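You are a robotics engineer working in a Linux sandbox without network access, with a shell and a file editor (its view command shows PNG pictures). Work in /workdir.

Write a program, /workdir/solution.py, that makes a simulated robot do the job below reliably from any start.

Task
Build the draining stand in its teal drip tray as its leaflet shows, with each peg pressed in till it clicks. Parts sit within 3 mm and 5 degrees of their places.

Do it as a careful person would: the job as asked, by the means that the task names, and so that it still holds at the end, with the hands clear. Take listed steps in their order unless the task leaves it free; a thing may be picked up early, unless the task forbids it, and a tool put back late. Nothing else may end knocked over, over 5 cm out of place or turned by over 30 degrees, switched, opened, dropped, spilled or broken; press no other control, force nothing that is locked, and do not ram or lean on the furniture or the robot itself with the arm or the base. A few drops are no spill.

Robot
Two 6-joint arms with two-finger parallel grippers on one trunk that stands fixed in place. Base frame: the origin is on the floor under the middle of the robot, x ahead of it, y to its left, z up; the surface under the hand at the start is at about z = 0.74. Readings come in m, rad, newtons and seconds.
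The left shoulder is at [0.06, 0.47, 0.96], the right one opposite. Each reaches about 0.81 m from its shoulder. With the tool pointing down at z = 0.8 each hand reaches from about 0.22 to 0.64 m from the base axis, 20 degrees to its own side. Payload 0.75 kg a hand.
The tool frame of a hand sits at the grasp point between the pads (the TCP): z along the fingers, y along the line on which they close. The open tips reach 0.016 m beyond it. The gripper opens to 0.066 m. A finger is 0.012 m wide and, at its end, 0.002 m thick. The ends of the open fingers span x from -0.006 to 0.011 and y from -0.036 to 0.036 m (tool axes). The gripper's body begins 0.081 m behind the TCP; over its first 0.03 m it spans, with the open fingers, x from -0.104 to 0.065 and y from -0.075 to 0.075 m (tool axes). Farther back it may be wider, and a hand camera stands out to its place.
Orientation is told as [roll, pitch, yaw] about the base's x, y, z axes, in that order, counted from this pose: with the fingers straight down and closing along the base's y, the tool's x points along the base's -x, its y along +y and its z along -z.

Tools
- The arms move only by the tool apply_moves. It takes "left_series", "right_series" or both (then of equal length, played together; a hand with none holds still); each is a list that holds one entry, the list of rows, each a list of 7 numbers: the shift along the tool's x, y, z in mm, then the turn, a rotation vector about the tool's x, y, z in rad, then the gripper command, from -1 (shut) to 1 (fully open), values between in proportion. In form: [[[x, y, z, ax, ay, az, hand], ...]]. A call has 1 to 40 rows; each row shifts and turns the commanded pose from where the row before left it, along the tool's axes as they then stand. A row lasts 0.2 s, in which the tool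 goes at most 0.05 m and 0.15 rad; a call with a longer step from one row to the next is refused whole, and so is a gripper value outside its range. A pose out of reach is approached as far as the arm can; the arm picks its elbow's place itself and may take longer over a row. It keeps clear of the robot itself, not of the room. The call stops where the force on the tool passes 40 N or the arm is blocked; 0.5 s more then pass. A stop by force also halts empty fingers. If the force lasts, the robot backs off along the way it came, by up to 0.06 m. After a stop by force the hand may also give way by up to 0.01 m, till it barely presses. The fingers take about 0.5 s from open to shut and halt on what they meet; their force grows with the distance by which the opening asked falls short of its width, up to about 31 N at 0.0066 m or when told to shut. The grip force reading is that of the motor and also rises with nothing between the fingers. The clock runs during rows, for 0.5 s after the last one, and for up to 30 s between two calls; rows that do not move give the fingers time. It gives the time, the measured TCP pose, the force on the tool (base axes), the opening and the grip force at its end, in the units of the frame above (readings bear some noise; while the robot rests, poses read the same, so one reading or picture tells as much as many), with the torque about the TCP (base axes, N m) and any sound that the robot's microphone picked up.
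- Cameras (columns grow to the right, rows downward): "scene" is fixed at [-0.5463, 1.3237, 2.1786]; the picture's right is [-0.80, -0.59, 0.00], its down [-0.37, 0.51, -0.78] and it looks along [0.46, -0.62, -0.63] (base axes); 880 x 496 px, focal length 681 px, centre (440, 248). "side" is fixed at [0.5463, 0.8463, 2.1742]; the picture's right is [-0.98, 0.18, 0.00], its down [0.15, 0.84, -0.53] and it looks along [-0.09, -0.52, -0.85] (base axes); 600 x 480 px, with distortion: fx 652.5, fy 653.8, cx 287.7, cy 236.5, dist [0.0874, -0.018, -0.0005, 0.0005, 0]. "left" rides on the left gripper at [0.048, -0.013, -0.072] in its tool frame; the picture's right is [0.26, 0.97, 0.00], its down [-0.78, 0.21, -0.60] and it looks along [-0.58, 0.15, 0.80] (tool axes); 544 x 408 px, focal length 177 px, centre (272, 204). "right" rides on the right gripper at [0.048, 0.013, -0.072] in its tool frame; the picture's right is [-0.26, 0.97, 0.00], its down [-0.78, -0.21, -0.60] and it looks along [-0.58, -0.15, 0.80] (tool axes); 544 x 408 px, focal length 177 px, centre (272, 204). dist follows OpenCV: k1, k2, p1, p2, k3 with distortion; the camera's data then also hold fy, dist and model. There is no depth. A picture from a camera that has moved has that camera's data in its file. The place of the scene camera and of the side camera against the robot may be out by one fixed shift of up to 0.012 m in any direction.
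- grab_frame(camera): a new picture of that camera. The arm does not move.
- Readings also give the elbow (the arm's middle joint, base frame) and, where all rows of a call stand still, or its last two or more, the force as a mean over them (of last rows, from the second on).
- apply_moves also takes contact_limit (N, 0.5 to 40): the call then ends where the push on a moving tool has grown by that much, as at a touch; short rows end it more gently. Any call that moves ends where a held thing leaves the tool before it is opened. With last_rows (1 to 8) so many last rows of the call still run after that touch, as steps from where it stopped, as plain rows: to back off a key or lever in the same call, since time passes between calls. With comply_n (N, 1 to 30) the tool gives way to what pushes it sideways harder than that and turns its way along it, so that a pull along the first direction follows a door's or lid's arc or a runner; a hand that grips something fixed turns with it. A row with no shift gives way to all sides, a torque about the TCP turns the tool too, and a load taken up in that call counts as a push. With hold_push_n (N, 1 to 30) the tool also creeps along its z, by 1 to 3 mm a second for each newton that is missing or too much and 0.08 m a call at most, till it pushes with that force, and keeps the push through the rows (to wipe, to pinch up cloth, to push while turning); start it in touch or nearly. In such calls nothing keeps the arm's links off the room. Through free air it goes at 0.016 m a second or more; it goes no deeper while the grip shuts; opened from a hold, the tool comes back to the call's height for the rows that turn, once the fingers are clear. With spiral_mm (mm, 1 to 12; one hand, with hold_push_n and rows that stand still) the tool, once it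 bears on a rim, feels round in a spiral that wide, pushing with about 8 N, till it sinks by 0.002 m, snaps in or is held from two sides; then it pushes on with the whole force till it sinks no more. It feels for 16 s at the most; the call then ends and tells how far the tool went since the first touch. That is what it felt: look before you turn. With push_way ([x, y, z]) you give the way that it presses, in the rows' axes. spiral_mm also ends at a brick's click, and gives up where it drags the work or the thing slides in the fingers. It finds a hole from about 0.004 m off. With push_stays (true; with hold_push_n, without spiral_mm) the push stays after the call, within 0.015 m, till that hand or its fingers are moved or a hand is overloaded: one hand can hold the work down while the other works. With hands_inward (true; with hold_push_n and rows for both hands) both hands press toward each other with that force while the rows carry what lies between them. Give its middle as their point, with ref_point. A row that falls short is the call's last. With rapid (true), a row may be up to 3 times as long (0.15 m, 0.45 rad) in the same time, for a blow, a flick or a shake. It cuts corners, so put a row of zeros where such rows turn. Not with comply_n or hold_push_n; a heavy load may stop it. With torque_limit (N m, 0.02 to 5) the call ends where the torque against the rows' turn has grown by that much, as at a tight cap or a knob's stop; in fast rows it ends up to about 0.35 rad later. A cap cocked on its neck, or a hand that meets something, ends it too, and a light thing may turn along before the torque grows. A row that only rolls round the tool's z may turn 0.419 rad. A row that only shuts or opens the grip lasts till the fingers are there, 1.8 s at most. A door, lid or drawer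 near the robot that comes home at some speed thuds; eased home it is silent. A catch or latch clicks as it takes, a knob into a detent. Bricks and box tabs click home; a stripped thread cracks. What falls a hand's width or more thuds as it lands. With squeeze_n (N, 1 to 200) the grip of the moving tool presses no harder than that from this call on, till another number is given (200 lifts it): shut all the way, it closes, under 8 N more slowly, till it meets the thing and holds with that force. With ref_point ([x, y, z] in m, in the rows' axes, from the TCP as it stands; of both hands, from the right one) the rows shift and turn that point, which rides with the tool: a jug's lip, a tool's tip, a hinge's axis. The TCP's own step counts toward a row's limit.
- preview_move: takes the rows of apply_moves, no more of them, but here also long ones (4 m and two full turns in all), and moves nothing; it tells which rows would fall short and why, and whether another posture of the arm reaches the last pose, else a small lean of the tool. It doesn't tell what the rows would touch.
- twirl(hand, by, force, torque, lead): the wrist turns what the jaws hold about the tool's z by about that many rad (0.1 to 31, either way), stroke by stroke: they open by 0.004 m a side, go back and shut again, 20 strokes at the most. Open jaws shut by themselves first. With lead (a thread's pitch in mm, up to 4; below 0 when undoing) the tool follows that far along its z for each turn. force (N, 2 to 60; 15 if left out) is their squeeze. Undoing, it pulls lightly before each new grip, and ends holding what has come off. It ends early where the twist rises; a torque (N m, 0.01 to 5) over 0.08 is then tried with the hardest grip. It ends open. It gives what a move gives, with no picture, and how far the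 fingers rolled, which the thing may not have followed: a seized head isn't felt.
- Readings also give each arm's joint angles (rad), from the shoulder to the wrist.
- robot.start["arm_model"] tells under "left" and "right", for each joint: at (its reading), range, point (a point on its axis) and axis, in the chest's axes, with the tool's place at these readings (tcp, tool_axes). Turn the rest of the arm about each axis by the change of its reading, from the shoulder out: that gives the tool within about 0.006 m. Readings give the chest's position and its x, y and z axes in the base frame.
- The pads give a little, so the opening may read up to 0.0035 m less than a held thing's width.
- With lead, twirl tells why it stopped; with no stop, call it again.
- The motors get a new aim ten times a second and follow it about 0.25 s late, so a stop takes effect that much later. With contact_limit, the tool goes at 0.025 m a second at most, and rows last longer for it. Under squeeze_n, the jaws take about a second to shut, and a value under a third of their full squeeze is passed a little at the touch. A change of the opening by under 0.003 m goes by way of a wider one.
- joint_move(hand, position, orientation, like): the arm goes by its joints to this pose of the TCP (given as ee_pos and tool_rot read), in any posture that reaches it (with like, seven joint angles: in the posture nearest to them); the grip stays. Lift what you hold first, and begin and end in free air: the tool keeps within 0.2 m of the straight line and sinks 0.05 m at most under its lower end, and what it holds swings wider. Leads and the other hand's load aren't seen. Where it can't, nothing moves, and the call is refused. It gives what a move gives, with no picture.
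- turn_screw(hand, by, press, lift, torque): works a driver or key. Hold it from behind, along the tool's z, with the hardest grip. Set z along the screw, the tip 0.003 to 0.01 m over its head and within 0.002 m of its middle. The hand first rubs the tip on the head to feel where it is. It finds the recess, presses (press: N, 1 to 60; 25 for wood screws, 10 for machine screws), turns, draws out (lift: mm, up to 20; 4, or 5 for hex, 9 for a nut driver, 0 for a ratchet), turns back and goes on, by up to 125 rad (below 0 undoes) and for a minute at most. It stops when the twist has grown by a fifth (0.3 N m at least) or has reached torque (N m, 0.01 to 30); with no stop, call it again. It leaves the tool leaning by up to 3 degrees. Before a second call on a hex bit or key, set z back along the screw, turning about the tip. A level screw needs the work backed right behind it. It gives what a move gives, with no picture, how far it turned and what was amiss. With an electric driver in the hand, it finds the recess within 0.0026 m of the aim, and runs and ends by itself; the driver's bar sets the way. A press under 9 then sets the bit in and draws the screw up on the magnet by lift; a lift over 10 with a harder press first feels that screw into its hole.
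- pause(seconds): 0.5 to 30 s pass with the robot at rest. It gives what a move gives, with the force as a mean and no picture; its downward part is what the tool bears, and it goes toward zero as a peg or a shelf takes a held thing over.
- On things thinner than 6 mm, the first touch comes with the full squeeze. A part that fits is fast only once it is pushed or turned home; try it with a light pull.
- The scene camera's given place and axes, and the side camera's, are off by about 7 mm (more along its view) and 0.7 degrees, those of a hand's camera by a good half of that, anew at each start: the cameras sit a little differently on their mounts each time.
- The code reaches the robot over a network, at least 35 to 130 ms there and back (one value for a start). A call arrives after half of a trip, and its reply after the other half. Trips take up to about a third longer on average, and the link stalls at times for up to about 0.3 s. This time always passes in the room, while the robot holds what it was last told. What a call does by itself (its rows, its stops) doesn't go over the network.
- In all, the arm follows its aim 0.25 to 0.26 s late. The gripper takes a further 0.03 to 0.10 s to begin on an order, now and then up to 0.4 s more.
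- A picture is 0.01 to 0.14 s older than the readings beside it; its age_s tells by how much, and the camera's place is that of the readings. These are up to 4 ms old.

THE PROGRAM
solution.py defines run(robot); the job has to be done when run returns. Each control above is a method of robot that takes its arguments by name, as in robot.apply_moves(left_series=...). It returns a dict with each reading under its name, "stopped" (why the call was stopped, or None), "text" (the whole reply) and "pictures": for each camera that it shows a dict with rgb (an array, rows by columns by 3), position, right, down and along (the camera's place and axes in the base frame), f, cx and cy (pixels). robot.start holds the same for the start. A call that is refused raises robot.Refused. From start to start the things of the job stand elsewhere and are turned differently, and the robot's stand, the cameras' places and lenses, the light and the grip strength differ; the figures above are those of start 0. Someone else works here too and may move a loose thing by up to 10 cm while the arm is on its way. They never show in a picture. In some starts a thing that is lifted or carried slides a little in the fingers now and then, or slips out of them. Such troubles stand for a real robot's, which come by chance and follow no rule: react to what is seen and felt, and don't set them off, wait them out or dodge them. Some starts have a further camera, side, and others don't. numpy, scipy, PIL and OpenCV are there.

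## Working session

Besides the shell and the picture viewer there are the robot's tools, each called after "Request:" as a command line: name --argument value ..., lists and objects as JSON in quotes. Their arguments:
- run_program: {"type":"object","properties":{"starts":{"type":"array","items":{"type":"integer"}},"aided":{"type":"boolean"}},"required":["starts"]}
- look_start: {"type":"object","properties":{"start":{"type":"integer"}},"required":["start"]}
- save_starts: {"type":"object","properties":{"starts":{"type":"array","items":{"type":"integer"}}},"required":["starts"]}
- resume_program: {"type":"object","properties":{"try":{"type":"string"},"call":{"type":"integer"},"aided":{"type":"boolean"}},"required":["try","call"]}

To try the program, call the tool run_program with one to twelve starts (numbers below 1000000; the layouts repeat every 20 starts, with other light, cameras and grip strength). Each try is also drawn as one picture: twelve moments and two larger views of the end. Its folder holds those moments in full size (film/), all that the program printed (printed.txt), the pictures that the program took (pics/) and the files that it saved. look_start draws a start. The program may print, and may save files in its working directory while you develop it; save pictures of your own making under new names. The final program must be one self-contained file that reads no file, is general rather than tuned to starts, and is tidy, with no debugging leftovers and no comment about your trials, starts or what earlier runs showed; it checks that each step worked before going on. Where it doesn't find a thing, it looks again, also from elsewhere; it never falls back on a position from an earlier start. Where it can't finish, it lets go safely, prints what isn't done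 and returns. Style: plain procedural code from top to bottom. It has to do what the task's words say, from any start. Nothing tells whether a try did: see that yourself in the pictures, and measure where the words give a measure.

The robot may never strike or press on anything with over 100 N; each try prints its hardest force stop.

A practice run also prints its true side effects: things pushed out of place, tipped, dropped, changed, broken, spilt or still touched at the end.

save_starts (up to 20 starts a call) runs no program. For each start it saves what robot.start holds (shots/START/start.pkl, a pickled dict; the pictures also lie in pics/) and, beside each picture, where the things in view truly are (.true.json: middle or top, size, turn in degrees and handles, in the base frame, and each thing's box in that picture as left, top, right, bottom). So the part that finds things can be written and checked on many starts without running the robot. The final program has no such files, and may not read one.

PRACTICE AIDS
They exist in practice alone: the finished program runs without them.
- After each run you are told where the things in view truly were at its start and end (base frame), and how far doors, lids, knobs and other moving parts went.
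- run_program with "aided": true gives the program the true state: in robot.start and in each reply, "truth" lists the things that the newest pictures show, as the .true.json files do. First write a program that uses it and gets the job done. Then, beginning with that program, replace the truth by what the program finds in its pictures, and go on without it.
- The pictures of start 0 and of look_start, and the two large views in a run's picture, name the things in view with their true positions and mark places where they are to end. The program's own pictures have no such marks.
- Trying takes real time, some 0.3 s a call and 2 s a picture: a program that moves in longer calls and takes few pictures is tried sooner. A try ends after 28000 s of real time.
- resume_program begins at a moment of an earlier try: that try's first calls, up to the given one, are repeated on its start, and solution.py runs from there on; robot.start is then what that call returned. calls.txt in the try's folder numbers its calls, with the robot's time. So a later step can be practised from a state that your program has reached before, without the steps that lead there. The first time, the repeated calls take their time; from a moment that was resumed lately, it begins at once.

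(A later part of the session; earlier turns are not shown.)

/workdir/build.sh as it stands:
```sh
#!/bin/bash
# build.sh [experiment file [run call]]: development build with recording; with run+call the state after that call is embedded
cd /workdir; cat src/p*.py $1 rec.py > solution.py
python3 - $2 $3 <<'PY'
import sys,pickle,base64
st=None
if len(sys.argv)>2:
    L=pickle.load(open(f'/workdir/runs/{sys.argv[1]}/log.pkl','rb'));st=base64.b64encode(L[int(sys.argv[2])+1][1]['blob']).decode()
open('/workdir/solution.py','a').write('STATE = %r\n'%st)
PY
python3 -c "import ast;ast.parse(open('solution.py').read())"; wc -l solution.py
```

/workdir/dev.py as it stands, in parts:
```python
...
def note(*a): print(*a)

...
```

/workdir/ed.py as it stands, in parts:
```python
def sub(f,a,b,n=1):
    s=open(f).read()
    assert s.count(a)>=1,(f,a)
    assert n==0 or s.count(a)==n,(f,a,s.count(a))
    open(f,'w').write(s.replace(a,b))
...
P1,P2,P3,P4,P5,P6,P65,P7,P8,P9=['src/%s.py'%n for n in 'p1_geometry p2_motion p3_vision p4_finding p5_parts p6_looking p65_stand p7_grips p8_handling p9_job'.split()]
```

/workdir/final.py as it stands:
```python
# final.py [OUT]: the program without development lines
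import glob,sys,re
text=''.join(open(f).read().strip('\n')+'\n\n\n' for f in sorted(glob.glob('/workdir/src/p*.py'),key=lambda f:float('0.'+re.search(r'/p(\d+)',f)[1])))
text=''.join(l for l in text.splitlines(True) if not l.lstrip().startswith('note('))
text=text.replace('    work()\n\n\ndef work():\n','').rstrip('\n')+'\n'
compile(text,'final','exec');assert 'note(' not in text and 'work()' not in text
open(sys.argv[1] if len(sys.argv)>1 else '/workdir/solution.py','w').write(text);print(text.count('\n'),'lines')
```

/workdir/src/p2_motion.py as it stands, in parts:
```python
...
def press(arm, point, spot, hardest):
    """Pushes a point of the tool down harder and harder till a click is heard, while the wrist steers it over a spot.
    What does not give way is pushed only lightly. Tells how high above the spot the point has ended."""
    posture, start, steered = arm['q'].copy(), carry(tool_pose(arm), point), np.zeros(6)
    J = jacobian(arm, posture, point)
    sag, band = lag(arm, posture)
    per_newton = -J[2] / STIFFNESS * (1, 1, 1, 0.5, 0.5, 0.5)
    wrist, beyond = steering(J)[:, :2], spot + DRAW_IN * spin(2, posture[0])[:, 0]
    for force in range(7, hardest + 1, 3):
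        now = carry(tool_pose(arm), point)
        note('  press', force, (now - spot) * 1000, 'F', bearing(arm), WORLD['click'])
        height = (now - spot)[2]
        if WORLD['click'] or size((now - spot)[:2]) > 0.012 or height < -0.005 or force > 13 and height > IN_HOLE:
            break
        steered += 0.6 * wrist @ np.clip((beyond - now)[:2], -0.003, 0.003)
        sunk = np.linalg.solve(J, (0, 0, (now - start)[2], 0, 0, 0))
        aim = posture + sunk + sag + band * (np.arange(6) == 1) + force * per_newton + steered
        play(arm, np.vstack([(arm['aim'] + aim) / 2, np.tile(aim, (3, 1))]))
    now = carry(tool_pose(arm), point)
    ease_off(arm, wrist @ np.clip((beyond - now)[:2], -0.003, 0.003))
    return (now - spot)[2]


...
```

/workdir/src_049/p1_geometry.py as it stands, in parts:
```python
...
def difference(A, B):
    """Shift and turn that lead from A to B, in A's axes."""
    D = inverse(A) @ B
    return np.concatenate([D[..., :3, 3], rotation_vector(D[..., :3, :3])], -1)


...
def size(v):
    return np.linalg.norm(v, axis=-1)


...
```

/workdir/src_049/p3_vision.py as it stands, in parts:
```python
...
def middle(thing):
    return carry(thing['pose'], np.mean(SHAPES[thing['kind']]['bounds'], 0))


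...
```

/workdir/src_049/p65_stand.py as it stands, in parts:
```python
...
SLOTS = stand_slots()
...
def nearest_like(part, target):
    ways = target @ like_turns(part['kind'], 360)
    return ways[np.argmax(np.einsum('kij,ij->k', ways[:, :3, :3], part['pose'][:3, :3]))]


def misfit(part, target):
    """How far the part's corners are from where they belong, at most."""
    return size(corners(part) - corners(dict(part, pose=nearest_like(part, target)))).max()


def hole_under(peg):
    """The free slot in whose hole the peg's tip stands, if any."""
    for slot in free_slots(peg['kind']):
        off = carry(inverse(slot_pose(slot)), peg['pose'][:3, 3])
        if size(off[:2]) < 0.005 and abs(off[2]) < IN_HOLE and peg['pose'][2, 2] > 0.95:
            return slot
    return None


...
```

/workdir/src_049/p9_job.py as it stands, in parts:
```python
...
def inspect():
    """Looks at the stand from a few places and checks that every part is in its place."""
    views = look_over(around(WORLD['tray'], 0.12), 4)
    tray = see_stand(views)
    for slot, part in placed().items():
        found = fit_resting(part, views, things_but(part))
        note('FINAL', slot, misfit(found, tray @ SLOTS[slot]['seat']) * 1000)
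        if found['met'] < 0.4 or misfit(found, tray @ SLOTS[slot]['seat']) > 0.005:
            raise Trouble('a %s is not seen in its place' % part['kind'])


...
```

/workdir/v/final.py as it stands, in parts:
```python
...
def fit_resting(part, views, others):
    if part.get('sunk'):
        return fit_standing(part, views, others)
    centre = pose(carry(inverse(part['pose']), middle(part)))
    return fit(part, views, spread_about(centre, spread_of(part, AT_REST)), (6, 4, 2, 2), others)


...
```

```bash
cd /workdir; cat ed.py; cat > e_tmp.py <<'E'
from ed import *
sub(P2, "(1, 1, 1, 0.5, 0.5, 0.5)", "(1, 1, 1, 0.27, 0.5, 0.5)")
sub(P65, '''def hole_under(peg):''', '''def in_place(part, target):
    """Whether the part's middle is within 3 mm, and its turn within 5 degrees, of where they belong."""
    due = dict(part, pose=nearest_like(part, target))
    return size(middle(part) - middle(due)) <= 0.003 and size(difference(due['pose'], part['pose'])[3:]) <= np.radians(5)


def hole_under(peg):''')
sub(P9, '''        note('FINAL', slot, misfit(found, tray @ SLOTS[slot]['seat']) * 1000)
        if found['met'] < 0.4 or misfit(found, tray @ SLOTS[slot]['seat']) > 0.005:
''', '''        note('FINAL', slot, misfit(found, tray @ SLOTS[slot]['seat']) * 1000, (middle(found) - middle(dict(found, pose=tray @ SLOTS[slot]['seat']))) * 1000, difference(nearest_like(found, tray @ SLOTS[slot]['seat']), found['pose'])[3:] * 57.3)
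        if found['met'] < 0.4 or not in_place(found, tray @ SLOTS[slot]['seat']):
''')
E
python3 e_tmp.py; grep -n "def see_stand" -A32 src/*; grep -n "def fit_standing" -A14 src/*; grep -n "def release" -A25 src/*
```

```text
def sub(f,a,b,n=1):
    s=open(f).read()
    assert s.count(a)>=1,(f,a)
    assert n==0 or s.count(a)==n,(f,a,s.count(a))
    open(f,'w').write(s.replace(a,b))
def between(f,a,b,new):
    s=open(f).read();i=s.index(a);j=s.index(b,i) if b else len(s)
    open(f,'w').write(s[:i]+new+s[j:])
P1,P2,P3,P4,P5,P6,P65,P7,P8,P9=['src/%s.py'%n for n in 'p1_geometry p2_motion p3_vision p4_finding p5_parts p6_looking p65_stand p7_grips p8_handling p9_job'.split()]
src/p8_handling.py:16:def see_stand(views):
src/p8_handling.py-17-    """Measures anew where the tray stands, together with the bars in it."""
src/p8_handling.py-18-    found = fit(WORLD['tray'], views, ON_TABLE, (6, 4, 2, 2), WORLD['things'], seated_bars())
src/p8_handling.py-19-    note('stand', found['met'], found['marks'], difference(WORLD['tray']['pose'], found['pose']) * 1000)
src/p8_handling.py-20-    if found['marks'] < 12:
src/p8_handling.py-21-        return WORLD['tray']['pose']
src/p8_handling.py-22-    if found['met'] < 0.45:
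src/p8_handling.py-23-        WORLD['tray']['doubted'] = True
src/p8_handling.py-24-        raise Trouble('the tray is not where it was')
src/p8_handling.py-25-    set_tray(found['pose'])
src/p8_handling.py-26-    return found['pose']
src/p8_handling.py-27-
src/p8_handling.py-28-
src/p8_handling.py-29-def see_slot(slot, view):
src/p8_handling.py-30-    """Where this picture shows a slot to be, going by the tray and by the bars that the slot rests on."""
src/p8_handling.py-31-    tray = see_stand([view])
src/p8_handling.py-32-    target, shifts = tray @ SLOTS[slot]['seat'], []
src/p8_handling.py-33-    for below in SLOTS[slot]['on']:
src/p8_handling.py-34-        bar = placed()[below]
src/p8_handling.py-35-        found = fit(dict(bar, pose=tray @ bar['seat']), [view], IN_PLACE, (3, 2, 2), things_but(bar))
src/p8_handling.py-36-        contact = carry(target, (POCKETS[below] if bar['kind'] == 'bearer' else 0, 0, 0))
src/p8_handling.py-37-        shifts.append(carry(found['pose'] @ inverse(nearest_like(bar, tray @ SLOTS[below]['seat'])), contact) - contact)
src/p8_handling.py-38-    if shifts:
src/p8_handling.py-39-        note('supports', *np.array(shifts) * 1000)
src/p8_handling.py-40-        skew = (shifts[-1] - shifts[0]) @ target[:3, 1] / (POCKETS[1] - POCKETS[0])
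src/p8_handling.py-41-        target = shifted(target @ pose(turn=spin(2, skew)), np.mean(shifts, 0))
src/p8_handling.py-42-    return target
src/p8_handling.py-43-
src/p8_handling.py-44-
src/p8_handling.py-45-def fit_resting(part, views, others):
src/p8_handling.py-46-    if part.get('sunk'):
src/p8_handling.py-47-        return fit_standing(part, views, others)
src/p8_handling.py-48-    centre = pose(carry(inverse(part['pose']), middle(part)))
src/p5_parts.py:111:def fit_standing(peg, views, others):
src/p5_parts.py-112-    """Fits a peg that stands upright in the holder, or in a hole, where it may lean to any side."""
src/p5_parts.py-113-    leans = [(0, 0, 0)] + list(0.09 * spin(2, np.arange(6) * np.pi / 3)[..., 0]) * (peg['sunk'] == 'hole')
src/p5_parts.py-114-    guesses = [dict(peg, pose=pose(peg['pose'][:3, 3], rotation(lean))) for lean in leans]
src/p5_parts.py-115-    return max((fit(guess, views, SUNK[peg['sunk']], (6, 4, 2, 2), others) for guess in guesses),
src/p5_parts.py-116-               key=lambda found: merit(found) - 0.5 * size(found['pose'][:2, 2]))
src/p5_parts.py-117-
src/p5_parts.py-118-
src/p5_parts.py-119-def find_standing_pegs(views, wanted, others, holes):
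src/p5_parts.py-120-    """Pegs stand in one of the given holes, or in the holder, where they show as spots that no picture sees blue."""
src/p5_parts.py-121-    def blue(view):
src/p5_parts.py-122-        return (view['image'][..., 2] > 0.85 * view['image'][..., 0]).astype(np.float32) * (1 - view['teal'])
src/p5_parts.py-123-
src/p5_parts.py-124-    share = (plan_view(views, PEG_FOOT + 0.022, blue) + plan_view(views, PEG_FOOT + 0.032, blue))[..., 0] / 2
src/p5_parts.py-125-    beside = np.min([np.roll(cv2.blur(share, (5, 5)), shift, (0, 1))
src/p8_handling.py:242:def release(arm, slot):
src/p8_handling.py-243-    """Leaves the held part in its slot and lifts the hand clear."""
src/p8_handling.py-244-    ease_off(arm)
src/p8_handling.py-245-    settle(arm['load'], slot)
src/p8_handling.py-246-    let_go(arm)
src/p8_handling.py-247-    glide(arm, shifted(tool_pose(arm), RISE * UP))
src/p8_handling.py-248-
src/p8_handling.py-249-
src/p8_handling.py-250-def place_bar(arm, slot):
src/p8_handling.py-251-    """Lowers the held bar into its slot, anew if it seems to have landed on an edge, and lets go."""
src/p8_handling.py-252-    bar, target = arm['load'], align(arm, slot)
src/p8_handling.py-253-    for tries, swing in enumerate(SWINGS):
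src/p8_handling.py-254-        land(arm, slot, target, swing)
src/p8_handling.py-255-        target = align(arm, slot)
src/p8_handling.py-256-        note('HEIGHT', difference(target, bar['pose']) * 1000, 'F', bearing(arm))
src/p8_handling.py-257-        if (bar['pose'] - target)[2, 3] < AT_BOTTOM + 0.001 * tries:
src/p8_handling.py-258-            bar['unchecked'] = True
src/p8_handling.py-259-            return release(arm, slot)
src/p8_handling.py-260-        ease_off(arm)
src/p8_handling.py-261-    raise Trouble('the %s does not go into its place' % bar['kind'])
src/p8_handling.py-262-
src/p8_handling.py-263-
src/p8_handling.py-264-def check_bar(bar, views):
src/p8_handling.py-265-    """Keeps a bar that was set down as placed only if the pictures show it seated."""
src/p8_handling.py-266-    target = nearest_like(bar, see_stand(views) @ SLOTS[bar['slot']]['seat'])
src/p8_handling.py-267-    slot, bar['unchecked'] = bar.pop('slot'), False
```

```bash
cd /workdir; ./build.sh; timeout 500 python3 mock.py 1 12 2>&1 | tail -8; ./build.sh; python3 final.py /tmp/fin.py && python3 lint.py /tmp/fin.py; awk 'length>120' /tmp/fin.py
```

```text
2341 solution.py
The stand is built, and every peg has clicked.
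1 sim 1181 calls 388 looks 159 cpu 10 | b L 0.8 0(0.5) | b R 3.0 1(0.6) | p L 0.3 2(0.2) | p L 2.5 >3(1.7) 3(0.2) | c L 0.9 4(0.4) | l8 R 0.3 6(0.1) 5(0.6) P | l9 R 0.3 6(0.1) | s0 R 0.2 10(0.1) P | s1 R 0.4 9(0.3) | s2 R 0.7 8(0.5) P | s3 R 1.0 7(0.5) | s4 R 0.1 14(0.1) P | s5 R 0.3 13(0.2) | s6 R 0.5 12(0.4) P | s7 R 0.6 11(0.5)
The stand is built, and every peg has clicked.
12 sim 1257 calls 396 looks 174 cpu 9 | b L 1.6 0(1.0) | b L 3.1 >1(2.8) 1(0.6) | p L 1.8 2(0.8) | p L 5.5 >3(4.4) 3(2.1) | c L 4.7 4(inf) >4(4.4) >4(3.4) 4(1.1) | l8 R 1.1 6(0.4) 5(0.9) P | l9 R 1.0 6(0.4) | s0 R 0.3 10(0.2) P | s1 R 0.7 9(0.5) | s2 R 1.0 8(0.3) P | s3 R 1.1 7(0.5) | s4 R 0.3 14(0.1) P | s5 R 0.4 13(0.2) | s6 R 0.5 12(0.3) P | s7 R 0.7 11(0.5)
2341 solution.py
2267 lines
unused globals ['run']
no docstring fit_resting(4)
1407 121 return size(middle(part) - middle(due)) <= 0.003 and size(difference(due['pose'], part['pose'])[3:]) <= np.radians(5)
    return size(middle(part) - middle(due)) <= 0.003 and size(difference(due['pose'], part['pose'])[3:]) <= np.radians(5)
```

```bash
cd /workdir; cat > e_tmp.py <<'E'
from ed import *
sub(P65, '''    return size(middle(part) - middle(due)) <= 0.003 and size(difference(due['pose'], part['pose'])[3:]) <= np.radians(5)
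''', '''    turn = difference(due['pose'], part['pose'])[3:]
    return size(middle(part) - middle(due)) <= 0.003 and size(turn) <= np.radians(5)
''')
sub(P8, '''def fit_resting(part, views, others):
''', '''def fit_resting(part, views, others):
    """Fits a part that no hand holds, from where it was last seen."""
''')
E
python3 e_tmp.py; python3 final.py /tmp/fin.py && python3 lint.py /tmp/fin.py; ./build.sh; timeout 500 python3 mock.py 3 2>&1 | tail -2 | cut -c1-100; ./build.sh; df -h /workdir | tail -1
```

```text
2269 lines
unused globals ['run']
no docstring
2343 solution.py
The stand is built, and every peg has clicked.
3 sim 1210 calls 383 looks 155 cpu 10 | b L 1.6 0(0.9) | b L 3.1 >1(2.2) 1(0.6) | p L 2.5 >2(1.8) 2(
2343 solution.py
/dev/vda        252G  4.9G   77G   7% /
```

Request:
run_program --starts '[44,50,185,188,190,194,180,181,182,183,186,187]' --aided true

```text
start 44: the program ran to its end; ended at 1675 s after 757 calls; force stops 0; side effects: none; picture: runs/051_start44/film.png
truly, at the start (base frame, m): drip tray middle [0.499, -0.094, 0.747], turned -86.0 degrees; cross bearer middle [0.46, 0.155, 0.762], turned 0.0 degrees; cross bearer middle [0.308, -0.07, 0.754], turned -76.0 degrees; plate rail middle [0.439, 0.4, 0.757], turned 46.0 degrees; plate rail middle [0.46, 0.205, 0.761], turned 0.0 degrees; cup rail middle [0.46, 0.255, 0.761], turned 0.0 degrees; short peg middle [0.358, -0.329, 0.793], turned -98.0 degrees; short peg middle [0.352, -0.375, 0.793], turned -98.0 degrees; short peg middle [0.406, -0.335, 0.793], turned -98.0 degrees; short peg middle [0.399, -0.381, 0.793], turned -98.0 degrees; short peg middle [0.453, -0.342, 0.793], turned -98.0 degrees; short peg middle [0.447, -0.387, 0.793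], turned -98.0 degrees; short peg middle [0.501, -0.348, 0.793], turned -98.0 degrees; short peg middle [0.495, -0.394, 0.793], turned -98.0 degrees; long peg middle [0.548, -0.355, 0.818], turned -98.0 degrees; long peg middle [0.542, -0.4, 0.818], turned -98.0 degrees
truly, at the end (base frame, m): drip tray middle [0.5, -0.092, 0.747], turned -85.0 degrees; cross bearer middle [0.492, 0.012, 0.759], turned 5.0 degrees; cross bearer middle [0.509, -0.197, 0.759], turned 5.0 degrees; plate rail middle [0.439, -0.097, 0.77], turned 95.0 degrees; plate rail middle [0.5, -0.093, 0.77], turned -85.0 degrees; cup rail middle [0.562, -0.088, 0.77], turned -85.0 degrees; short peg middle [0.495, -0.027, 0.815], turned 11.0 degrees; short peg middle [0.499, -0.071, 0.814], turned 13.0 degrees; short peg middle [0.502, -0.115, 0.814], turned -1.0 degrees; short peg middle [0.506, -0.159, 0.814], turned 15.0 degrees; short peg middle [0.444, -0.163, 0.815], turned -161.0 degrees; short peg middle [0.44, -0.119, 0.814], turned -47.0 degrees; short peg middle [0.437, -0.076, 0.815], turned -45.0 degrees; short peg middle [0.434, -0.032, 0.814], turned -33.0 degrees; long peg middle [0.558, -0.038, 0.839], turned -21.0 degrees; long peg middle [0.566, -0.138, 0.839], turned -20.0 degrees
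[91] Setback: the bearer is not where it was
[601] REPLY ['stopped in row 1 (right hand): the held thing left the tool; the commanded pose is now the measured one']
[601] Setback: the right arm was stopped: stopped in row 1 (right hand): the held thing left the tool; the commanded pose is now the measured one
[601] Setback: the short peg has slipped out of the fingers
[756] The stand is built, and every peg has clicked.
[758] sim 1675 cpu 59 wall 3316 calls 759 pictures 227

start 50: the program ran to its end; ended at 1464 s after 671 calls; force stops 0; side effects: none; picture: runs/051_start50/film.png
truly, at the start (base frame, m): drip tray middle [0.465, -0.086, 0.747], turned -87.0 degrees; cross bearer middle [0.483, 0.186, 0.762], turned 7.0 degrees; cross bearer middle [0.449, 0.102, 0.75], turned 175.0 degrees; plate rail middle [0.522, 0.451, 0.753], turned 176.0 degrees; plate rail middle [0.452, 0.241, 0.761], turned -2.0 degrees; cup rail middle [0.453, 0.291, 0.761], turned -2.0 degrees; short peg middle [0.356, -0.34, 0.793], turned -85.0 degrees; short peg middle [0.36, -0.386, 0.793], turned -85.0 degrees; short peg middle [0.404, -0.335, 0.793], turned -85.0 degrees; short peg middle [0.408, -0.381, 0.793], turned -85.0 degrees; short peg middle [0.452, -0.331, 0.793], turned -85.0 degrees; short peg middle [0.456, -0.377, 0.793], turned -85.0 degrees; short peg middle [0.499, -0.326, 0.793], turned -85.0 degrees; short peg middle [0.504, -0.372, 0.793], turned -85.0 degrees; long peg middle [0.547, -0.322, 0.818], turned -85.0 degrees; long peg middle [0.552, -0.367, 0.818], turned -85.0 degrees
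truly, at the end (base frame, m): drip tray middle [0.465, -0.084, 0.747], turned -88.0 degrees; cross bearer middle [0.461, 0.021, 0.759], turned 3.0 degrees; cross bearer middle [0.47, -0.189, 0.759], turned 3.0 degrees; plate rail middle [0.466, -0.084, 0.77], turned -87.0 degrees; plate rail middle [0.403, -0.086, 0.77], turned 93.0 degrees; cup rail middle [0.527, -0.081, 0.77], turned 92.0 degrees; short peg middle [0.463, -0.018, 0.815], turned 16.0 degrees; short peg middle [0.465, -0.062, 0.814], turned 36.0 degrees; short peg middle [0.467, -0.106, 0.815], turned 11.0 degrees; short peg middle [0.468, -0.15, 0.814], turned 12.0 degrees; short peg middle [0.406, -0.152, 0.815], turned -34.0 degrees; short peg middle [0.404, -0.108, 0.815], turned -49.0 degrees; short peg middle [0.403, -0.064, 0.815], turned -48.0 degrees; short peg middle [0.4, -0.02, 0.814], turned 177.0 degrees; long peg middle [0.529, -0.131, 0.839], turned -38.0 degrees; long peg middle [0.525, -0.031, 0.839], turned -100.0 degrees
[670] The stand is built, and every peg has clicked.
[672] sim 1464 cpu 48 wall 2942 calls 673 pictures 203

start 185: the program ran to its end; ended at 1495 s after 671 calls; force stops 0; side effects: none; picture: runs/051_start185/film.png
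truly, at the start (base frame, m): drip tray middle [0.437, -0.074, 0.747], turned -70.0 degrees; cross bearer middle [0.46, 0.205, 0.762], turned 0.0 degrees; cross bearer middle [0.46, 0.155, 0.762], turned 0.0 degrees; plate rail middle [0.429, 0.442, 0.753], turned 7.0 degrees; plate rail middle [0.46, 0.255, 0.761], turned 0.0 degrees; cup rail middle [0.561, 0.317, 0.761], turned -176.0 degrees; short peg middle [0.362, -0.336, 0.793], turned -93.0 degrees; short peg middle [0.36, -0.382, 0.793], turned -93.0 degrees; short peg middle [0.41, -0.338, 0.793], turned -93.0 degrees; short peg middle [0.408, -0.384, 0.793], turned -93.0 degrees; short peg middle [0.458, -0.34, 0.793], turned -93.0 degrees; short peg middle [0.456, -0.386, 0.793], turned -93.0 degrees; short peg middle [0.506, -0.342, 0.793], turned -93.0 degrees; short peg middle [0.504, -0.388, 0.793], turned -93.0 degrees; long peg middle [0.554, -0.345, 0.818], turned -93.0 degrees; long peg middle [0.552, -0.39, 0.818], turned -93.0 degrees
truly, at the end (base frame, m): drip tray middle [0.439, -0.076, 0.747], turned -71.0 degrees; cross bearer middle [0.473, -0.176, 0.759], turned -161.0 degrees; cross bearer middle [0.404, 0.023, 0.759], turned 19.0 degrees; plate rail middle [0.439, -0.076, 0.77], turned 109.0 degrees; plate rail middle [0.38, -0.097, 0.77], turned 109.0 degrees; cup rail middle [0.497, -0.056, 0.77], turned 109.0 degrees; short peg middle [0.461, -0.138, 0.814], turned -14.0 degrees; short peg middle [0.446, -0.097, 0.815], turned -29.0 degrees; short peg middle [0.432, -0.055, 0.814], turned -29.0 degrees; short peg middle [0.417, -0.014, 0.814], turned -10.0 degrees; short peg middle [0.402, -0.159, 0.814], turned -48.0 degrees; short peg middle [0.387, -0.118, 0.815],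 turned -49.0 degrees; short peg middle [0.373, -0.076, 0.815], turned -45.0 degrees; short peg middle [0.359, -0.035, 0.814], turned -29.0 degrees; long peg middle [0.513, -0.104, 0.839], turned -36.0 degrees; long peg middle [0.48, -0.009, 0.84], turned -4.0 degrees
[654] Setback: a bearer is not seen in its place
[670] The stand is built, and every peg has clicked.
[672] sim 1495 cpu 54 wall 3025 calls 673 pictures 196

start 188: the program ran to its end; ended at 1882 s after 817 calls; force stops 0; side effects: none; picture: runs/051_start188/film.png
truly, at the start (base frame, m): drip tray middle [0.438, -0.063, 0.747], turned -174.0 degrees; cross bearer middle [0.533, 0.196, 0.762], turned -175.0 degrees; cross bearer middle [0.481, 0.126, 0.762], turned -1.0 degrees; plate rail middle [0.486, 0.326, 0.761], turned -1.0 degrees; plate rail middle [0.471, 0.469, 0.753], turned -151.0 degrees; cup rail middle [0.493, 0.266, 0.761], turned -176.0 degrees; short peg middle [0.358, -0.353, 0.793], turned -83.0 degrees; short peg middle [0.364, -0.399, 0.793], turned -83.0 degrees; short peg middle [0.406, -0.347, 0.793], turned -83.0 degrees; short peg middle [0.412, -0.393, 0.793], turned -83.0 degrees; short peg middle [0.454, -0.341, 0.793], turned -83.0 degrees; short peg middle [0.459, -0.387, 0.793], turned -83.0 degrees; short peg middle [0.501, -0.335, 0.793], turned -83.0 degrees; short peg middle [0.507, -0.381, 0.793], turned -83.0 degrees; long peg middle [0.549, -0.329, 0.818], turned -83.0 degrees; long peg middle [0.555, -0.375, 0.818], turned -83.0 degrees
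truly, at the end (base frame, m): drip tray middle [0.444, -0.06, 0.747], turned -172.0 degrees; cross bearer middle [0.339, -0.075, 0.759], turned 98.0 degrees; cross bearer middle [0.548, -0.047, 0.759], turned -82.0 degrees; plate rail middle [0.444, -0.06, 0.77], turned -172.0 degrees; plate rail middle [0.451, -0.122, 0.77], turned -172.0 degrees; cup rail middle [0.435, 0.001, 0.77], turned -172.0 degrees; short peg middle [0.509, -0.052, 0.814], turned 57.0 degrees; short peg middle [0.466, -0.057, 0.814], turned 49.0 degrees; short peg middle [0.422, -0.063, 0.815], turned 32.0 degrees; short peg middle [0.378, -0.069, 0.814], turned 32.0 degrees; short peg middle [0.517, -0.114, 0.814], turned 32.0 degrees; short peg middle [0.473, -0.12, 0.815], turned 31.0 degrees; short peg middle [0.429, -0.126, 0.814], turned 32.0 degrees; short peg middle [0.385, -0.132, 0.815], turned -91.0 degrees; long peg middle [0.484, 0.008, 0.84], turned -4.0 degrees; long peg middle [0.385, -0.006, 0.84], turned 12.0 degrees
[203] Setback: the bearer does not go into its place
[816] The stand is built, and every peg has clicked.
[818] sim 1882 cpu 51 wall 3709 calls 819 pictures 234

start 190: the program ran to its end; ended at 1425 s after 670 calls; force stops 0; side effects: none; picture: runs/051_start190/film.png
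truly, at the start (base frame, m): drip tray middle [0.465, -0.086, 0.747], turned -87.0 degrees; cross bearer middle [0.483, 0.186, 0.762], turned 7.0 degrees; cross bearer middle [0.449, 0.102, 0.75], turned 175.0 degrees; plate rail middle [0.522, 0.451, 0.753], turned 176.0 degrees; plate rail middle [0.452, 0.241, 0.761], turned -2.0 degrees; cup rail middle [0.453, 0.291, 0.761], turned -2.0 degrees; short peg middle [0.356, -0.34, 0.793], turned -85.0 degrees; short peg middle [0.36, -0.386, 0.793], turned -85.0 degrees; short peg middle [0.404, -0.335, 0.793], turned -85.0 degrees; short peg middle [0.408, -0.381, 0.793], turned -85.0 degrees; short peg middle [0.452, -0.331, 0.793], turned -85.0 degrees; short peg middle [0.456, -0.377, 0.793], turned -85.0 degrees; short peg middle [0.499, -0.326, 0.793], turned -85.0 degrees; short peg middle [0.504, -0.372, 0.793], turned -85.0 degrees; long peg middle [0.547, -0.322, 0.818], turned -85.0 degrees; long peg middle [0.552, -0.367, 0.818], turned -85.0 degrees
truly, at the end (base frame, m): drip tray middle [0.467, -0.086, 0.747], turned -87.0 degrees; cross bearer middle [0.462, 0.019, 0.759], turned 3.0 degrees; cross bearer middle [0.472, -0.191, 0.759], turned 3.0 degrees; plate rail middle [0.468, -0.086, 0.77], turned -87.0 degrees; plate rail middle [0.406, -0.089, 0.77], turned 93.0 degrees; cup rail middle [0.529, -0.084, 0.77], turned 93.0 degrees; short peg middle [0.465, -0.02, 0.814], turned 0.0 degrees; short peg middle [0.467, -0.064, 0.815], turned 37.0 degrees; short peg middle [0.469, -0.108, 0.814], turned 11.0 degrees; short peg middle [0.47, -0.152, 0.815], turned 13.0 degrees; short peg middle [0.409, -0.155, 0.814], turned -33.0 degrees; short peg middle [0.406, -0.111, 0.815], turned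 -50.0 degrees; short peg middle [0.404, -0.066, 0.815], turned -50.0 degrees; short peg middle [0.402, -0.022, 0.814], turned 178.0 degrees; long peg middle [0.531, -0.134, 0.839], turned -22.0 degrees; long peg middle [0.526, -0.034, 0.84], turned -98.0 degrees
[669] The stand is built, and every peg has clicked.
[671] sim 1425 cpu 48 wall 2950 calls 672 pictures 203

start 194: the program ran to its end; ended at 1608 s after 707 calls; force stops 0; side effects: none; picture: runs/051_start194/film.png
truly, at the start (base frame, m): drip tray middle [0.445, -0.094, 0.747], turned 6.0 degrees; cross bearer middle [0.462, 0.199, 0.762], turned 4.0 degrees; cross bearer middle [0.383, 0.1, 0.759], turned 21.0 degrees; plate rail middle [0.461, 0.426, 0.758], turned -40.0 degrees; plate rail middle [0.458, 0.249, 0.761], turned 4.0 degrees; cup rail middle [0.455, 0.299, 0.761], turned 4.0 degrees; short peg middle [0.358, -0.315, 0.793], turned -91.0 degrees; short peg middle [0.358, -0.361, 0.793], turned -91.0 degrees; short peg middle [0.406, -0.316, 0.793], turned -91.0 degrees; short peg middle [0.406, -0.362, 0.793], turned -91.0 degrees; short peg middle [0.454, -0.317, 0.793], turned -91.0 degrees; short peg middle [0.454, -0.363, 0.793], turned -91.0 degrees; short peg middle [0.502, -0.317, 0.793], turned -91.0 degrees; short peg middle [0.502, -0.363, 0.793], turned -91.0 degrees; long peg middle [0.55, -0.318, 0.818], turned -91.0 degrees; long peg middle [0.55, -0.364, 0.818], turned -91.0 degrees
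truly, at the end (base frame, m): drip tray middle [0.446, -0.093, 0.747], turned 6.0 degrees; cross bearer middle [0.342, -0.104, 0.759], turned -84.0 degrees; cross bearer middle [0.551, -0.083, 0.759], turned 96.0 degrees; plate rail middle [0.446, -0.094, 0.77], turned 6.0 degrees; plate rail middle [0.452, -0.155, 0.77], turned -174.0 degrees; cup rail middle [0.44, -0.031, 0.77], turned -174.0 degrees; short peg middle [0.38, -0.1, 0.815], turned 65.0 degrees; short peg middle [0.424, -0.096, 0.815], turned 97.0 degrees; short peg middle [0.468, -0.091, 0.815], turned 79.0 degrees; short peg middle [0.511, -0.087, 0.814], turned 67.0 degrees; short peg middle [0.518, -0.148, 0.814], turned 16.0 degrees; short peg middle [0.474, -0.152, 0.815], turned 5.0 degrees; short peg middle [0.431, -0.158, 0.815], turned -85.0 degrees; short peg middle [0.385, -0.16, 0.816], turned 153.0 degrees; long peg middle [0.49, -0.026, 0.839], turned -7.0 degrees; long peg middle [0.39, -0.036, 0.84], turned -37.0 degrees
[706] The stand is built, and every peg has clicked.
[708] sim 1608 cpu 51 wall 3303 calls 709 pictures 204

start 180: the program ran to its end; ended at 1489 s after 680 calls; force stops 0; side effects: none; picture: runs/051_start180/film.png
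truly, at the start (base frame, m): drip tray middle [0.436, -0.051, 0.747], turned -86.0 degrees; cross bearer middle [0.56, 0.228, 0.762], turned -18.0 degrees; cross bearer middle [0.534, 0.152, 0.762], turned 177.0 degrees; plate rail middle [0.46, 0.355, 0.761], turned 0.0 degrees; plate rail middle [0.516, 0.453, 0.753], turned 7.0 degrees; cup rail middle [0.46, 0.305, 0.761], turned 0.0 degrees; short peg middle [0.358, -0.33, 0.793], turned -97.0 degrees; short peg middle [0.352, -0.375, 0.793], turned -97.0 degrees; short peg middle [0.405, -0.335, 0.793], turned -97.0 degrees; short peg middle [0.4, -0.381, 0.793], turned -97.0 degrees; short peg middle [0.453, -0.341, 0.793], turned -97.0 degrees; short peg middle [0.448, -0.386, 0.793], turned -97.0 degrees; short peg middle [0.501, -0.346, 0.793], turned -97.0 degrees; short peg middle [0.495, -0.392, 0.793], turned -97.0 degrees; long peg middle [0.548, -0.352, 0.818], turned -97.0 degrees; long peg middle [0.543, -0.398, 0.818], turned -97.0 degrees
truly, at the end (base frame, m): drip tray middle [0.436, -0.051, 0.747], turned -86.0 degrees; cross bearer middle [0.428, 0.055, 0.759], turned 4.0 degrees; cross bearer middle [0.444, -0.155, 0.759], turned 4.0 degrees; plate rail middle [0.374, -0.055, 0.77], turned 95.0 degrees; plate rail middle [0.436, -0.05, 0.77], turned 94.0 degrees; cup rail middle [0.498, -0.045, 0.77], turned -86.0 degrees; short peg middle [0.441, -0.116, 0.814], turned -13.0 degrees; short peg middle [0.438, -0.072, 0.814], turned -33.0 degrees; short peg middle [0.435, -0.028, 0.815], turned -48.0 degrees; short peg middle [0.431, 0.016, 0.814], turned 11.0 degrees; short peg middle [0.379, -0.12, 0.815], turned -30.0 degrees; short peg middle [0.376, -0.077, 0.814], turned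 -47.0 degrees; short peg middle [0.373, -0.033, 0.815], turned -47.0 degrees; short peg middle [0.369, 0.011, 0.814], turned 43.0 degrees; long peg middle [0.494, 0.005, 0.839], turned -6.0 degrees; long peg middle [0.502, -0.095, 0.839], turned -20.0 degrees
[679] The stand is built, and every peg has clicked.
[681] sim 1489 cpu 47 wall 3099 calls 682 pictures 200

start 181: the program ran to its end; ended at 1434 s after 635 calls; force stops 0; side effects: none; picture: runs/051_start181/film.png
truly, at the start (base frame, m): drip tray middle [0.399, -0.001, 0.747], turned 93.0 degrees; cross bearer middle [0.435, 0.245, 0.762], turned 4.0 degrees; cross bearer middle [0.554, -0.019, 0.754], turned 86.0 degrees; plate rail middle [0.463, 0.456, 0.75], turned 14.0 degrees; plate rail middle [0.431, 0.295, 0.761], turned 4.0 degrees; cup rail middle [0.428, 0.345, 0.761], turned 4.0 degrees; short peg middle [0.318, -0.262, 0.793], turned -106.0 degrees; short peg middle [0.305, -0.306, 0.793], turned -106.0 degrees; short peg middle [0.364, -0.275, 0.793], turned -106.0 degrees; short peg middle [0.351, -0.32, 0.793], turned -106.0 degrees; short peg middle [0.41, -0.289, 0.793], turned -106.0 degrees; short peg middle [0.397, -0.333, 0.793], turned -106.0 degrees; short peg middle [0.456, -0.302, 0.793], turned -106.0 degrees; short peg middle [0.444, -0.346, 0.793], turned -106.0 degrees; long peg middle [0.502, -0.316, 0.818], turned -106.0 degrees; long peg middle [0.49, -0.36, 0.818], turned -106.0 degrees
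truly, at the end (base frame, m): drip tray middle [0.399, -0.001, 0.747], turned 93.0 degrees; cross bearer middle [0.394, 0.105, 0.759], turned 3.0 degrees; cross bearer middle [0.404, -0.105, 0.759], turned 3.0 degrees; plate rail middle [0.399, 0.0, 0.77], turned 93.0 degrees; plate rail middle [0.337, -0.004, 0.77], turned 93.0 degrees; cup rail middle [0.461, 0.003, 0.77], turned 93.0 degrees; short peg middle [0.402, -0.066, 0.814], turned -45.0 degrees; short peg middle [0.4, -0.022, 0.814], turned -46.0 degrees; short peg middle [0.398, 0.022, 0.814], turned -30.0 degrees; short peg middle [0.396, 0.066, 0.814], turned 29.0 degrees; short peg middle [0.34, -0.07, 0.815], turned -36.0 degrees; short peg middle [0.338, -0.026, 0.814], turned -60.0 degrees; short peg middle [0.336, 0.018, 0.815], turned -11.0 degrees; short peg middle [0.334, 0.061, 0.815], turned 30.0 degrees; long peg middle [0.463, -0.047, 0.839], turned -25.0 degrees; long peg middle [0.459, 0.053, 0.84], turned -5.0 degrees
[634] The stand is built, and every peg has clicked.
[636] sim 1434 cpu 45 wall 2945 calls 637 pictures 191

start 182: the program ran to its end; ended at 1415 s after 639 calls; force stops 0; side effects: none; picture: runs/051_start182/film.png
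truly, at the start (base frame, m): drip tray middle [0.475, -0.016, 0.747], turned -84.0 degrees; cross bearer middle [0.314, 0.073, 0.754], turned -96.0 degrees; cross bearer middle [0.455, 0.214, 0.762], turned -3.0 degrees; plate rail middle [0.505, 0.442, 0.759], turned -169.0 degrees; plate rail middle [0.46, 0.314, 0.761], turned -3.0 degrees; cup rail middle [0.462, 0.363, 0.761], turned -3.0 degrees; short peg middle [0.35, -0.279, 0.793], turned -82.0 degrees; short peg middle [0.357, -0.324, 0.793], turned -82.0 degrees; short peg middle [0.398, -0.272, 0.793], turned -82.0 degrees; short peg middle [0.405, -0.317, 0.793], turned -82.0 degrees; short peg middle [0.445, -0.265, 0.793], turned -82.0 degrees; short peg middle [0.452, -0.31, 0.793], turned -82.0 degrees; short peg middle [0.493, -0.258, 0.793], turned -82.0 degrees; short peg middle [0.5, -0.303, 0.793], turned -82.0 degrees; long peg middle [0.54, -0.251, 0.818], turned -82.0 degrees; long peg middle [0.547, -0.296, 0.818], turned -82.0 degrees
truly, at the end (base frame, m): drip tray middle [0.474, -0.015, 0.747], turned -84.0 degrees; cross bearer middle [0.485, -0.119, 0.759], turned -174.0 degrees; cross bearer middle [0.464, 0.09, 0.759], turned 6.0 degrees; plate rail middle [0.475, -0.015, 0.77], turned -84.0 degrees; plate rail middle [0.413, -0.022, 0.77], turned 96.0 degrees; cup rail middle [0.536, -0.009, 0.77], turned 96.0 degrees; short peg middle [0.468, 0.051, 0.814], turned 34.0 degrees; short peg middle [0.473, 0.007, 0.814], turned 30.0 degrees; short peg middle [0.477, -0.037, 0.814], turned 31.0 degrees; short peg middle [0.482, -0.08, 0.814], turned 16.0 degrees; short peg middle [0.42, -0.087, 0.814], turned -28.0 degrees; short peg middle [0.416, -0.043, 0.814], turned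 -44.0 degrees; short peg middle [0.411, 0.0, 0.814], turned -46.0 degrees; short peg middle [0.406, 0.044, 0.814], turned 32.0 degrees; long peg middle [0.541, -0.059, 0.84], turned -47.0 degrees; long peg middle [0.531, 0.041, 0.839], turned -16.0 degrees
[638] The stand is built, and every peg has clicked.
[640] sim 1415 cpu 45 wall 3089 calls 641 pictures 190

start 183: the program ran to its end; ended at 1586 s after 714 calls; force stops 0; side effects: none; picture: runs/051_start183/film.png
truly, at the start (base frame, m): drip tray middle [0.459, -0.1, 0.747], turned -23.0 degrees; cross bearer middle [0.433, 0.188, 0.762], turned 3.0 degrees; cross bearer middle [0.436, 0.138, 0.762], turned 3.0 degrees; plate rail middle [0.491, 0.423, 0.753], turned -166.0 degrees; plate rail middle [0.43, 0.238, 0.761], turned 3.0 degrees; cup rail middle [0.427, 0.288, 0.761], turned 3.0 degrees; short peg middle [0.36, -0.366, 0.793], turned -88.0 degrees; short peg middle [0.362, -0.412, 0.793], turned -88.0 degrees; short peg middle [0.408, -0.364, 0.793], turned -88.0 degrees; short peg middle [0.41, -0.41, 0.793], turned -88.0 degrees; short peg middle [0.456, -0.362, 0.793], turned -88.0 degrees; short peg middle [0.458, -0.408, 0.793], turned -88.0 degrees; short peg middle [0.504, -0.36, 0.793], turned -88.0 degrees; short peg middle [0.506, -0.406, 0.793], turned -88.0 degrees; long peg middle [0.552, -0.358, 0.818], turned -88.0 degrees; long peg middle [0.554, -0.404, 0.818], turned -88.0 degrees
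truly, at the end (base frame, m): drip tray middle [0.459, -0.101, 0.747], turned -23.0 degrees; cross bearer middle [0.555, -0.143, 0.759], turned -113.0 degrees; cross bearer middle [0.362, -0.06, 0.759], turned -113.0 degrees; plate rail middle [0.459, -0.101, 0.77], turned -23.0 degrees; plate rail middle [0.434, -0.159, 0.77], turned 157.0 degrees; cup rail middle [0.483, -0.044, 0.77], turned 157.0 degrees; short peg middle [0.398, -0.075, 0.815], turned 70.0 degrees; short peg middle [0.438, -0.093, 0.815], turned 85.0 degrees; short peg middle [0.479, -0.11, 0.815], turned 83.0 degrees; short peg middle [0.519, -0.128, 0.814], turned 84.0 degrees; short peg middle [0.495, -0.185, 0.815], turned 30.0 degrees; short peg middle [0.454, -0.168, 0.815], turned 3.0 degrees; short peg middle [0.413, -0.151, 0.815], turned 3.0 degrees; short peg middle [0.373, -0.131, 0.815], turned 124.0 degrees; long peg middle [0.529, -0.064, 0.839], turned 17.0 degrees; long peg middle [0.437, -0.025, 0.84], turned -81.0 degrees
[713] The stand is built, and every peg has clicked.
[715] sim 1586 cpu 45 wall 3210 calls 716 pictures 205

start 186: the program ran to its end; ended at 1496 s after 681 calls; force stops 0; side effects: none; picture: runs/051_start186/film.png
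truly, at the start (base frame, m): drip tray middle [0.461, -0.086, 0.747], turned -88.0 degrees; cross bearer middle [0.431, 0.191, 0.762], turned -1.0 degrees; cross bearer middle [0.29, 0.043, 0.758], turned 84.0 degrees; plate rail middle [0.433, 0.341, 0.761], turned -1.0 degrees; plate rail middle [0.5, 0.264, 0.761], turned -164.0 degrees; cup rail middle [0.455, 0.456, 0.753], turned 5.0 degrees; short peg middle [0.363, -0.329, 0.793], turned -90.0 degrees; short peg middle [0.363, -0.375, 0.793], turned -90.0 degrees; short peg middle [0.411, -0.329, 0.793], turned -90.0 degrees; short peg middle [0.411, -0.375, 0.793], turned -90.0 degrees; short peg middle [0.459, -0.33, 0.793], turned -90.0 degrees; short peg middle [0.459, -0.376, 0.793], turned -90.0 degrees; short peg middle [0.507, -0.33, 0.793], turned -90.0 degrees; short peg middle [0.507, -0.376, 0.793], turned -90.0 degrees; long peg middle [0.555, -0.33, 0.818], turned -90.0 degrees; long peg middle [0.555, -0.376, 0.818], turned -90.0 degrees
truly, at the end (base frame, m): drip tray middle [0.461, -0.087, 0.747], turned -88.0 degrees; cross bearer middle [0.457, 0.018, 0.759], turned -178.0 degrees; cross bearer middle [0.464, -0.192, 0.759], turned 2.0 degrees; plate rail middle [0.398, -0.09, 0.77], turned 92.0 degrees; plate rail middle [0.461, -0.087, 0.77], turned 92.0 degrees; cup rail middle [0.523, -0.085, 0.77], turned 92.0 degrees; short peg middle [0.463, -0.153, 0.814], turned -31.0 degrees; short peg middle [0.462, -0.109, 0.814], turned -27.0 degrees; short peg middle [0.46, -0.065, 0.814], turned -44.0 degrees; short peg middle [0.459, -0.021, 0.815], turned -12.0 degrees; short peg middle [0.401, -0.156, 0.814], turned -66.0 degrees; short peg middle [0.399, -0.111, 0.815], turned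 -46.0 degrees; short peg middle [0.397, -0.067, 0.815], turned -46.0 degrees; short peg middle [0.396, -0.024, 0.815], turned -45.0 degrees; long peg middle [0.525, -0.135, 0.839], turned -46.0 degrees; long peg middle [0.521, -0.035, 0.84], turned -3.0 degrees
[210] REPLY ['stopped in row 14 (left hand): the held thing left the tool; the commanded pose is now the measured one']
[210] Setback: the left arm was stopped: stopped in row 14 (left hand): the held thing left the tool; the commanded pose is now the measured one
[210] Setback: the plate rail has slipped out of the fingers
[680] The stand is built, and every peg has clicked.
[682] sim 1496 cpu 56 wall 3117 calls 683 pictures 204

start 187: the program ran to its end; ended at 1574 s after 721 calls; force stops 0; side effects: none; picture: runs/051_start187/film.png
truly, at the start (base frame, m): drip tray middle [0.46, -0.077, 0.747], turned 75.0 degrees; cross bearer middle [0.443, 0.211, 0.762], turned -6.0 degrees; cross bearer middle [0.392, 0.159, 0.762], turned 7.0 degrees; plate rail middle [0.409, 0.462, 0.753], turned 8.0 degrees; plate rail middle [0.449, 0.26, 0.761], turned -6.0 degrees; cup rail middle [0.454, 0.31, 0.761], turned -6.0 degrees; short peg middle [0.363, -0.319, 0.793], turned -96.0 degrees; short peg middle [0.358, -0.365, 0.793], turned -96.0 degrees; short peg middle [0.411, -0.324, 0.793], turned -96.0 degrees; short peg middle [0.406, -0.37, 0.793], turned -96.0 degrees; short peg middle [0.459, -0.329, 0.793], turned -96.0 degrees; short peg middle [0.454, -0.375, 0.793], turned -96.0 degrees; short peg middle [0.506, -0.334, 0.793], turned -96.0 degrees; short peg middle [0.501, -0.38, 0.793], turned -96.0 degrees; long peg middle [0.554, -0.339, 0.818], turned -96.0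 degrees; long peg middle [0.549, -0.385, 0.818], turned -96.0 degrees
truly, at the end (base frame, m): drip tray middle [0.461, -0.077, 0.747], turned 75.0 degrees; cross bearer middle [0.433, -0.177, 0.759], turned 165.0 degrees; cross bearer middle [0.489, 0.025, 0.759], turned -15.0 degrees; plate rail middle [0.402, -0.06, 0.77], turned 75.0 degrees; plate rail middle [0.461, -0.076, 0.77], turned -105.0 degrees; cup rail middle [0.521, -0.092, 0.77], turned 75.0 degrees; short peg middle [0.479, -0.012, 0.815], turned 17.0 degrees; short peg middle [0.467, -0.055, 0.814], turned -1.0 degrees; short peg middle [0.455, -0.097, 0.814], turned -5.0 degrees; short peg middle [0.444, -0.139, 0.814], turned -4.0 degrees; short peg middle [0.385, -0.124, 0.815], turned -35.0 degrees; short peg middle [0.396, -0.081, 0.814], turned -84.0 degrees; short peg middle [0.407, -0.039, 0.815], turned -124.0 degrees; short peg middle [0.418, 0.003, 0.815], turned -124.0 degrees; long peg middle [0.507, -0.141, 0.839], turned -41.0 degrees; long peg middle [0.534, -0.044, 0.84], turned -118.0 degrees
[720] The stand is built, and every peg has clicked.
[722] sim 1574 cpu 52 wall 3206 calls 723 pictures 212
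```

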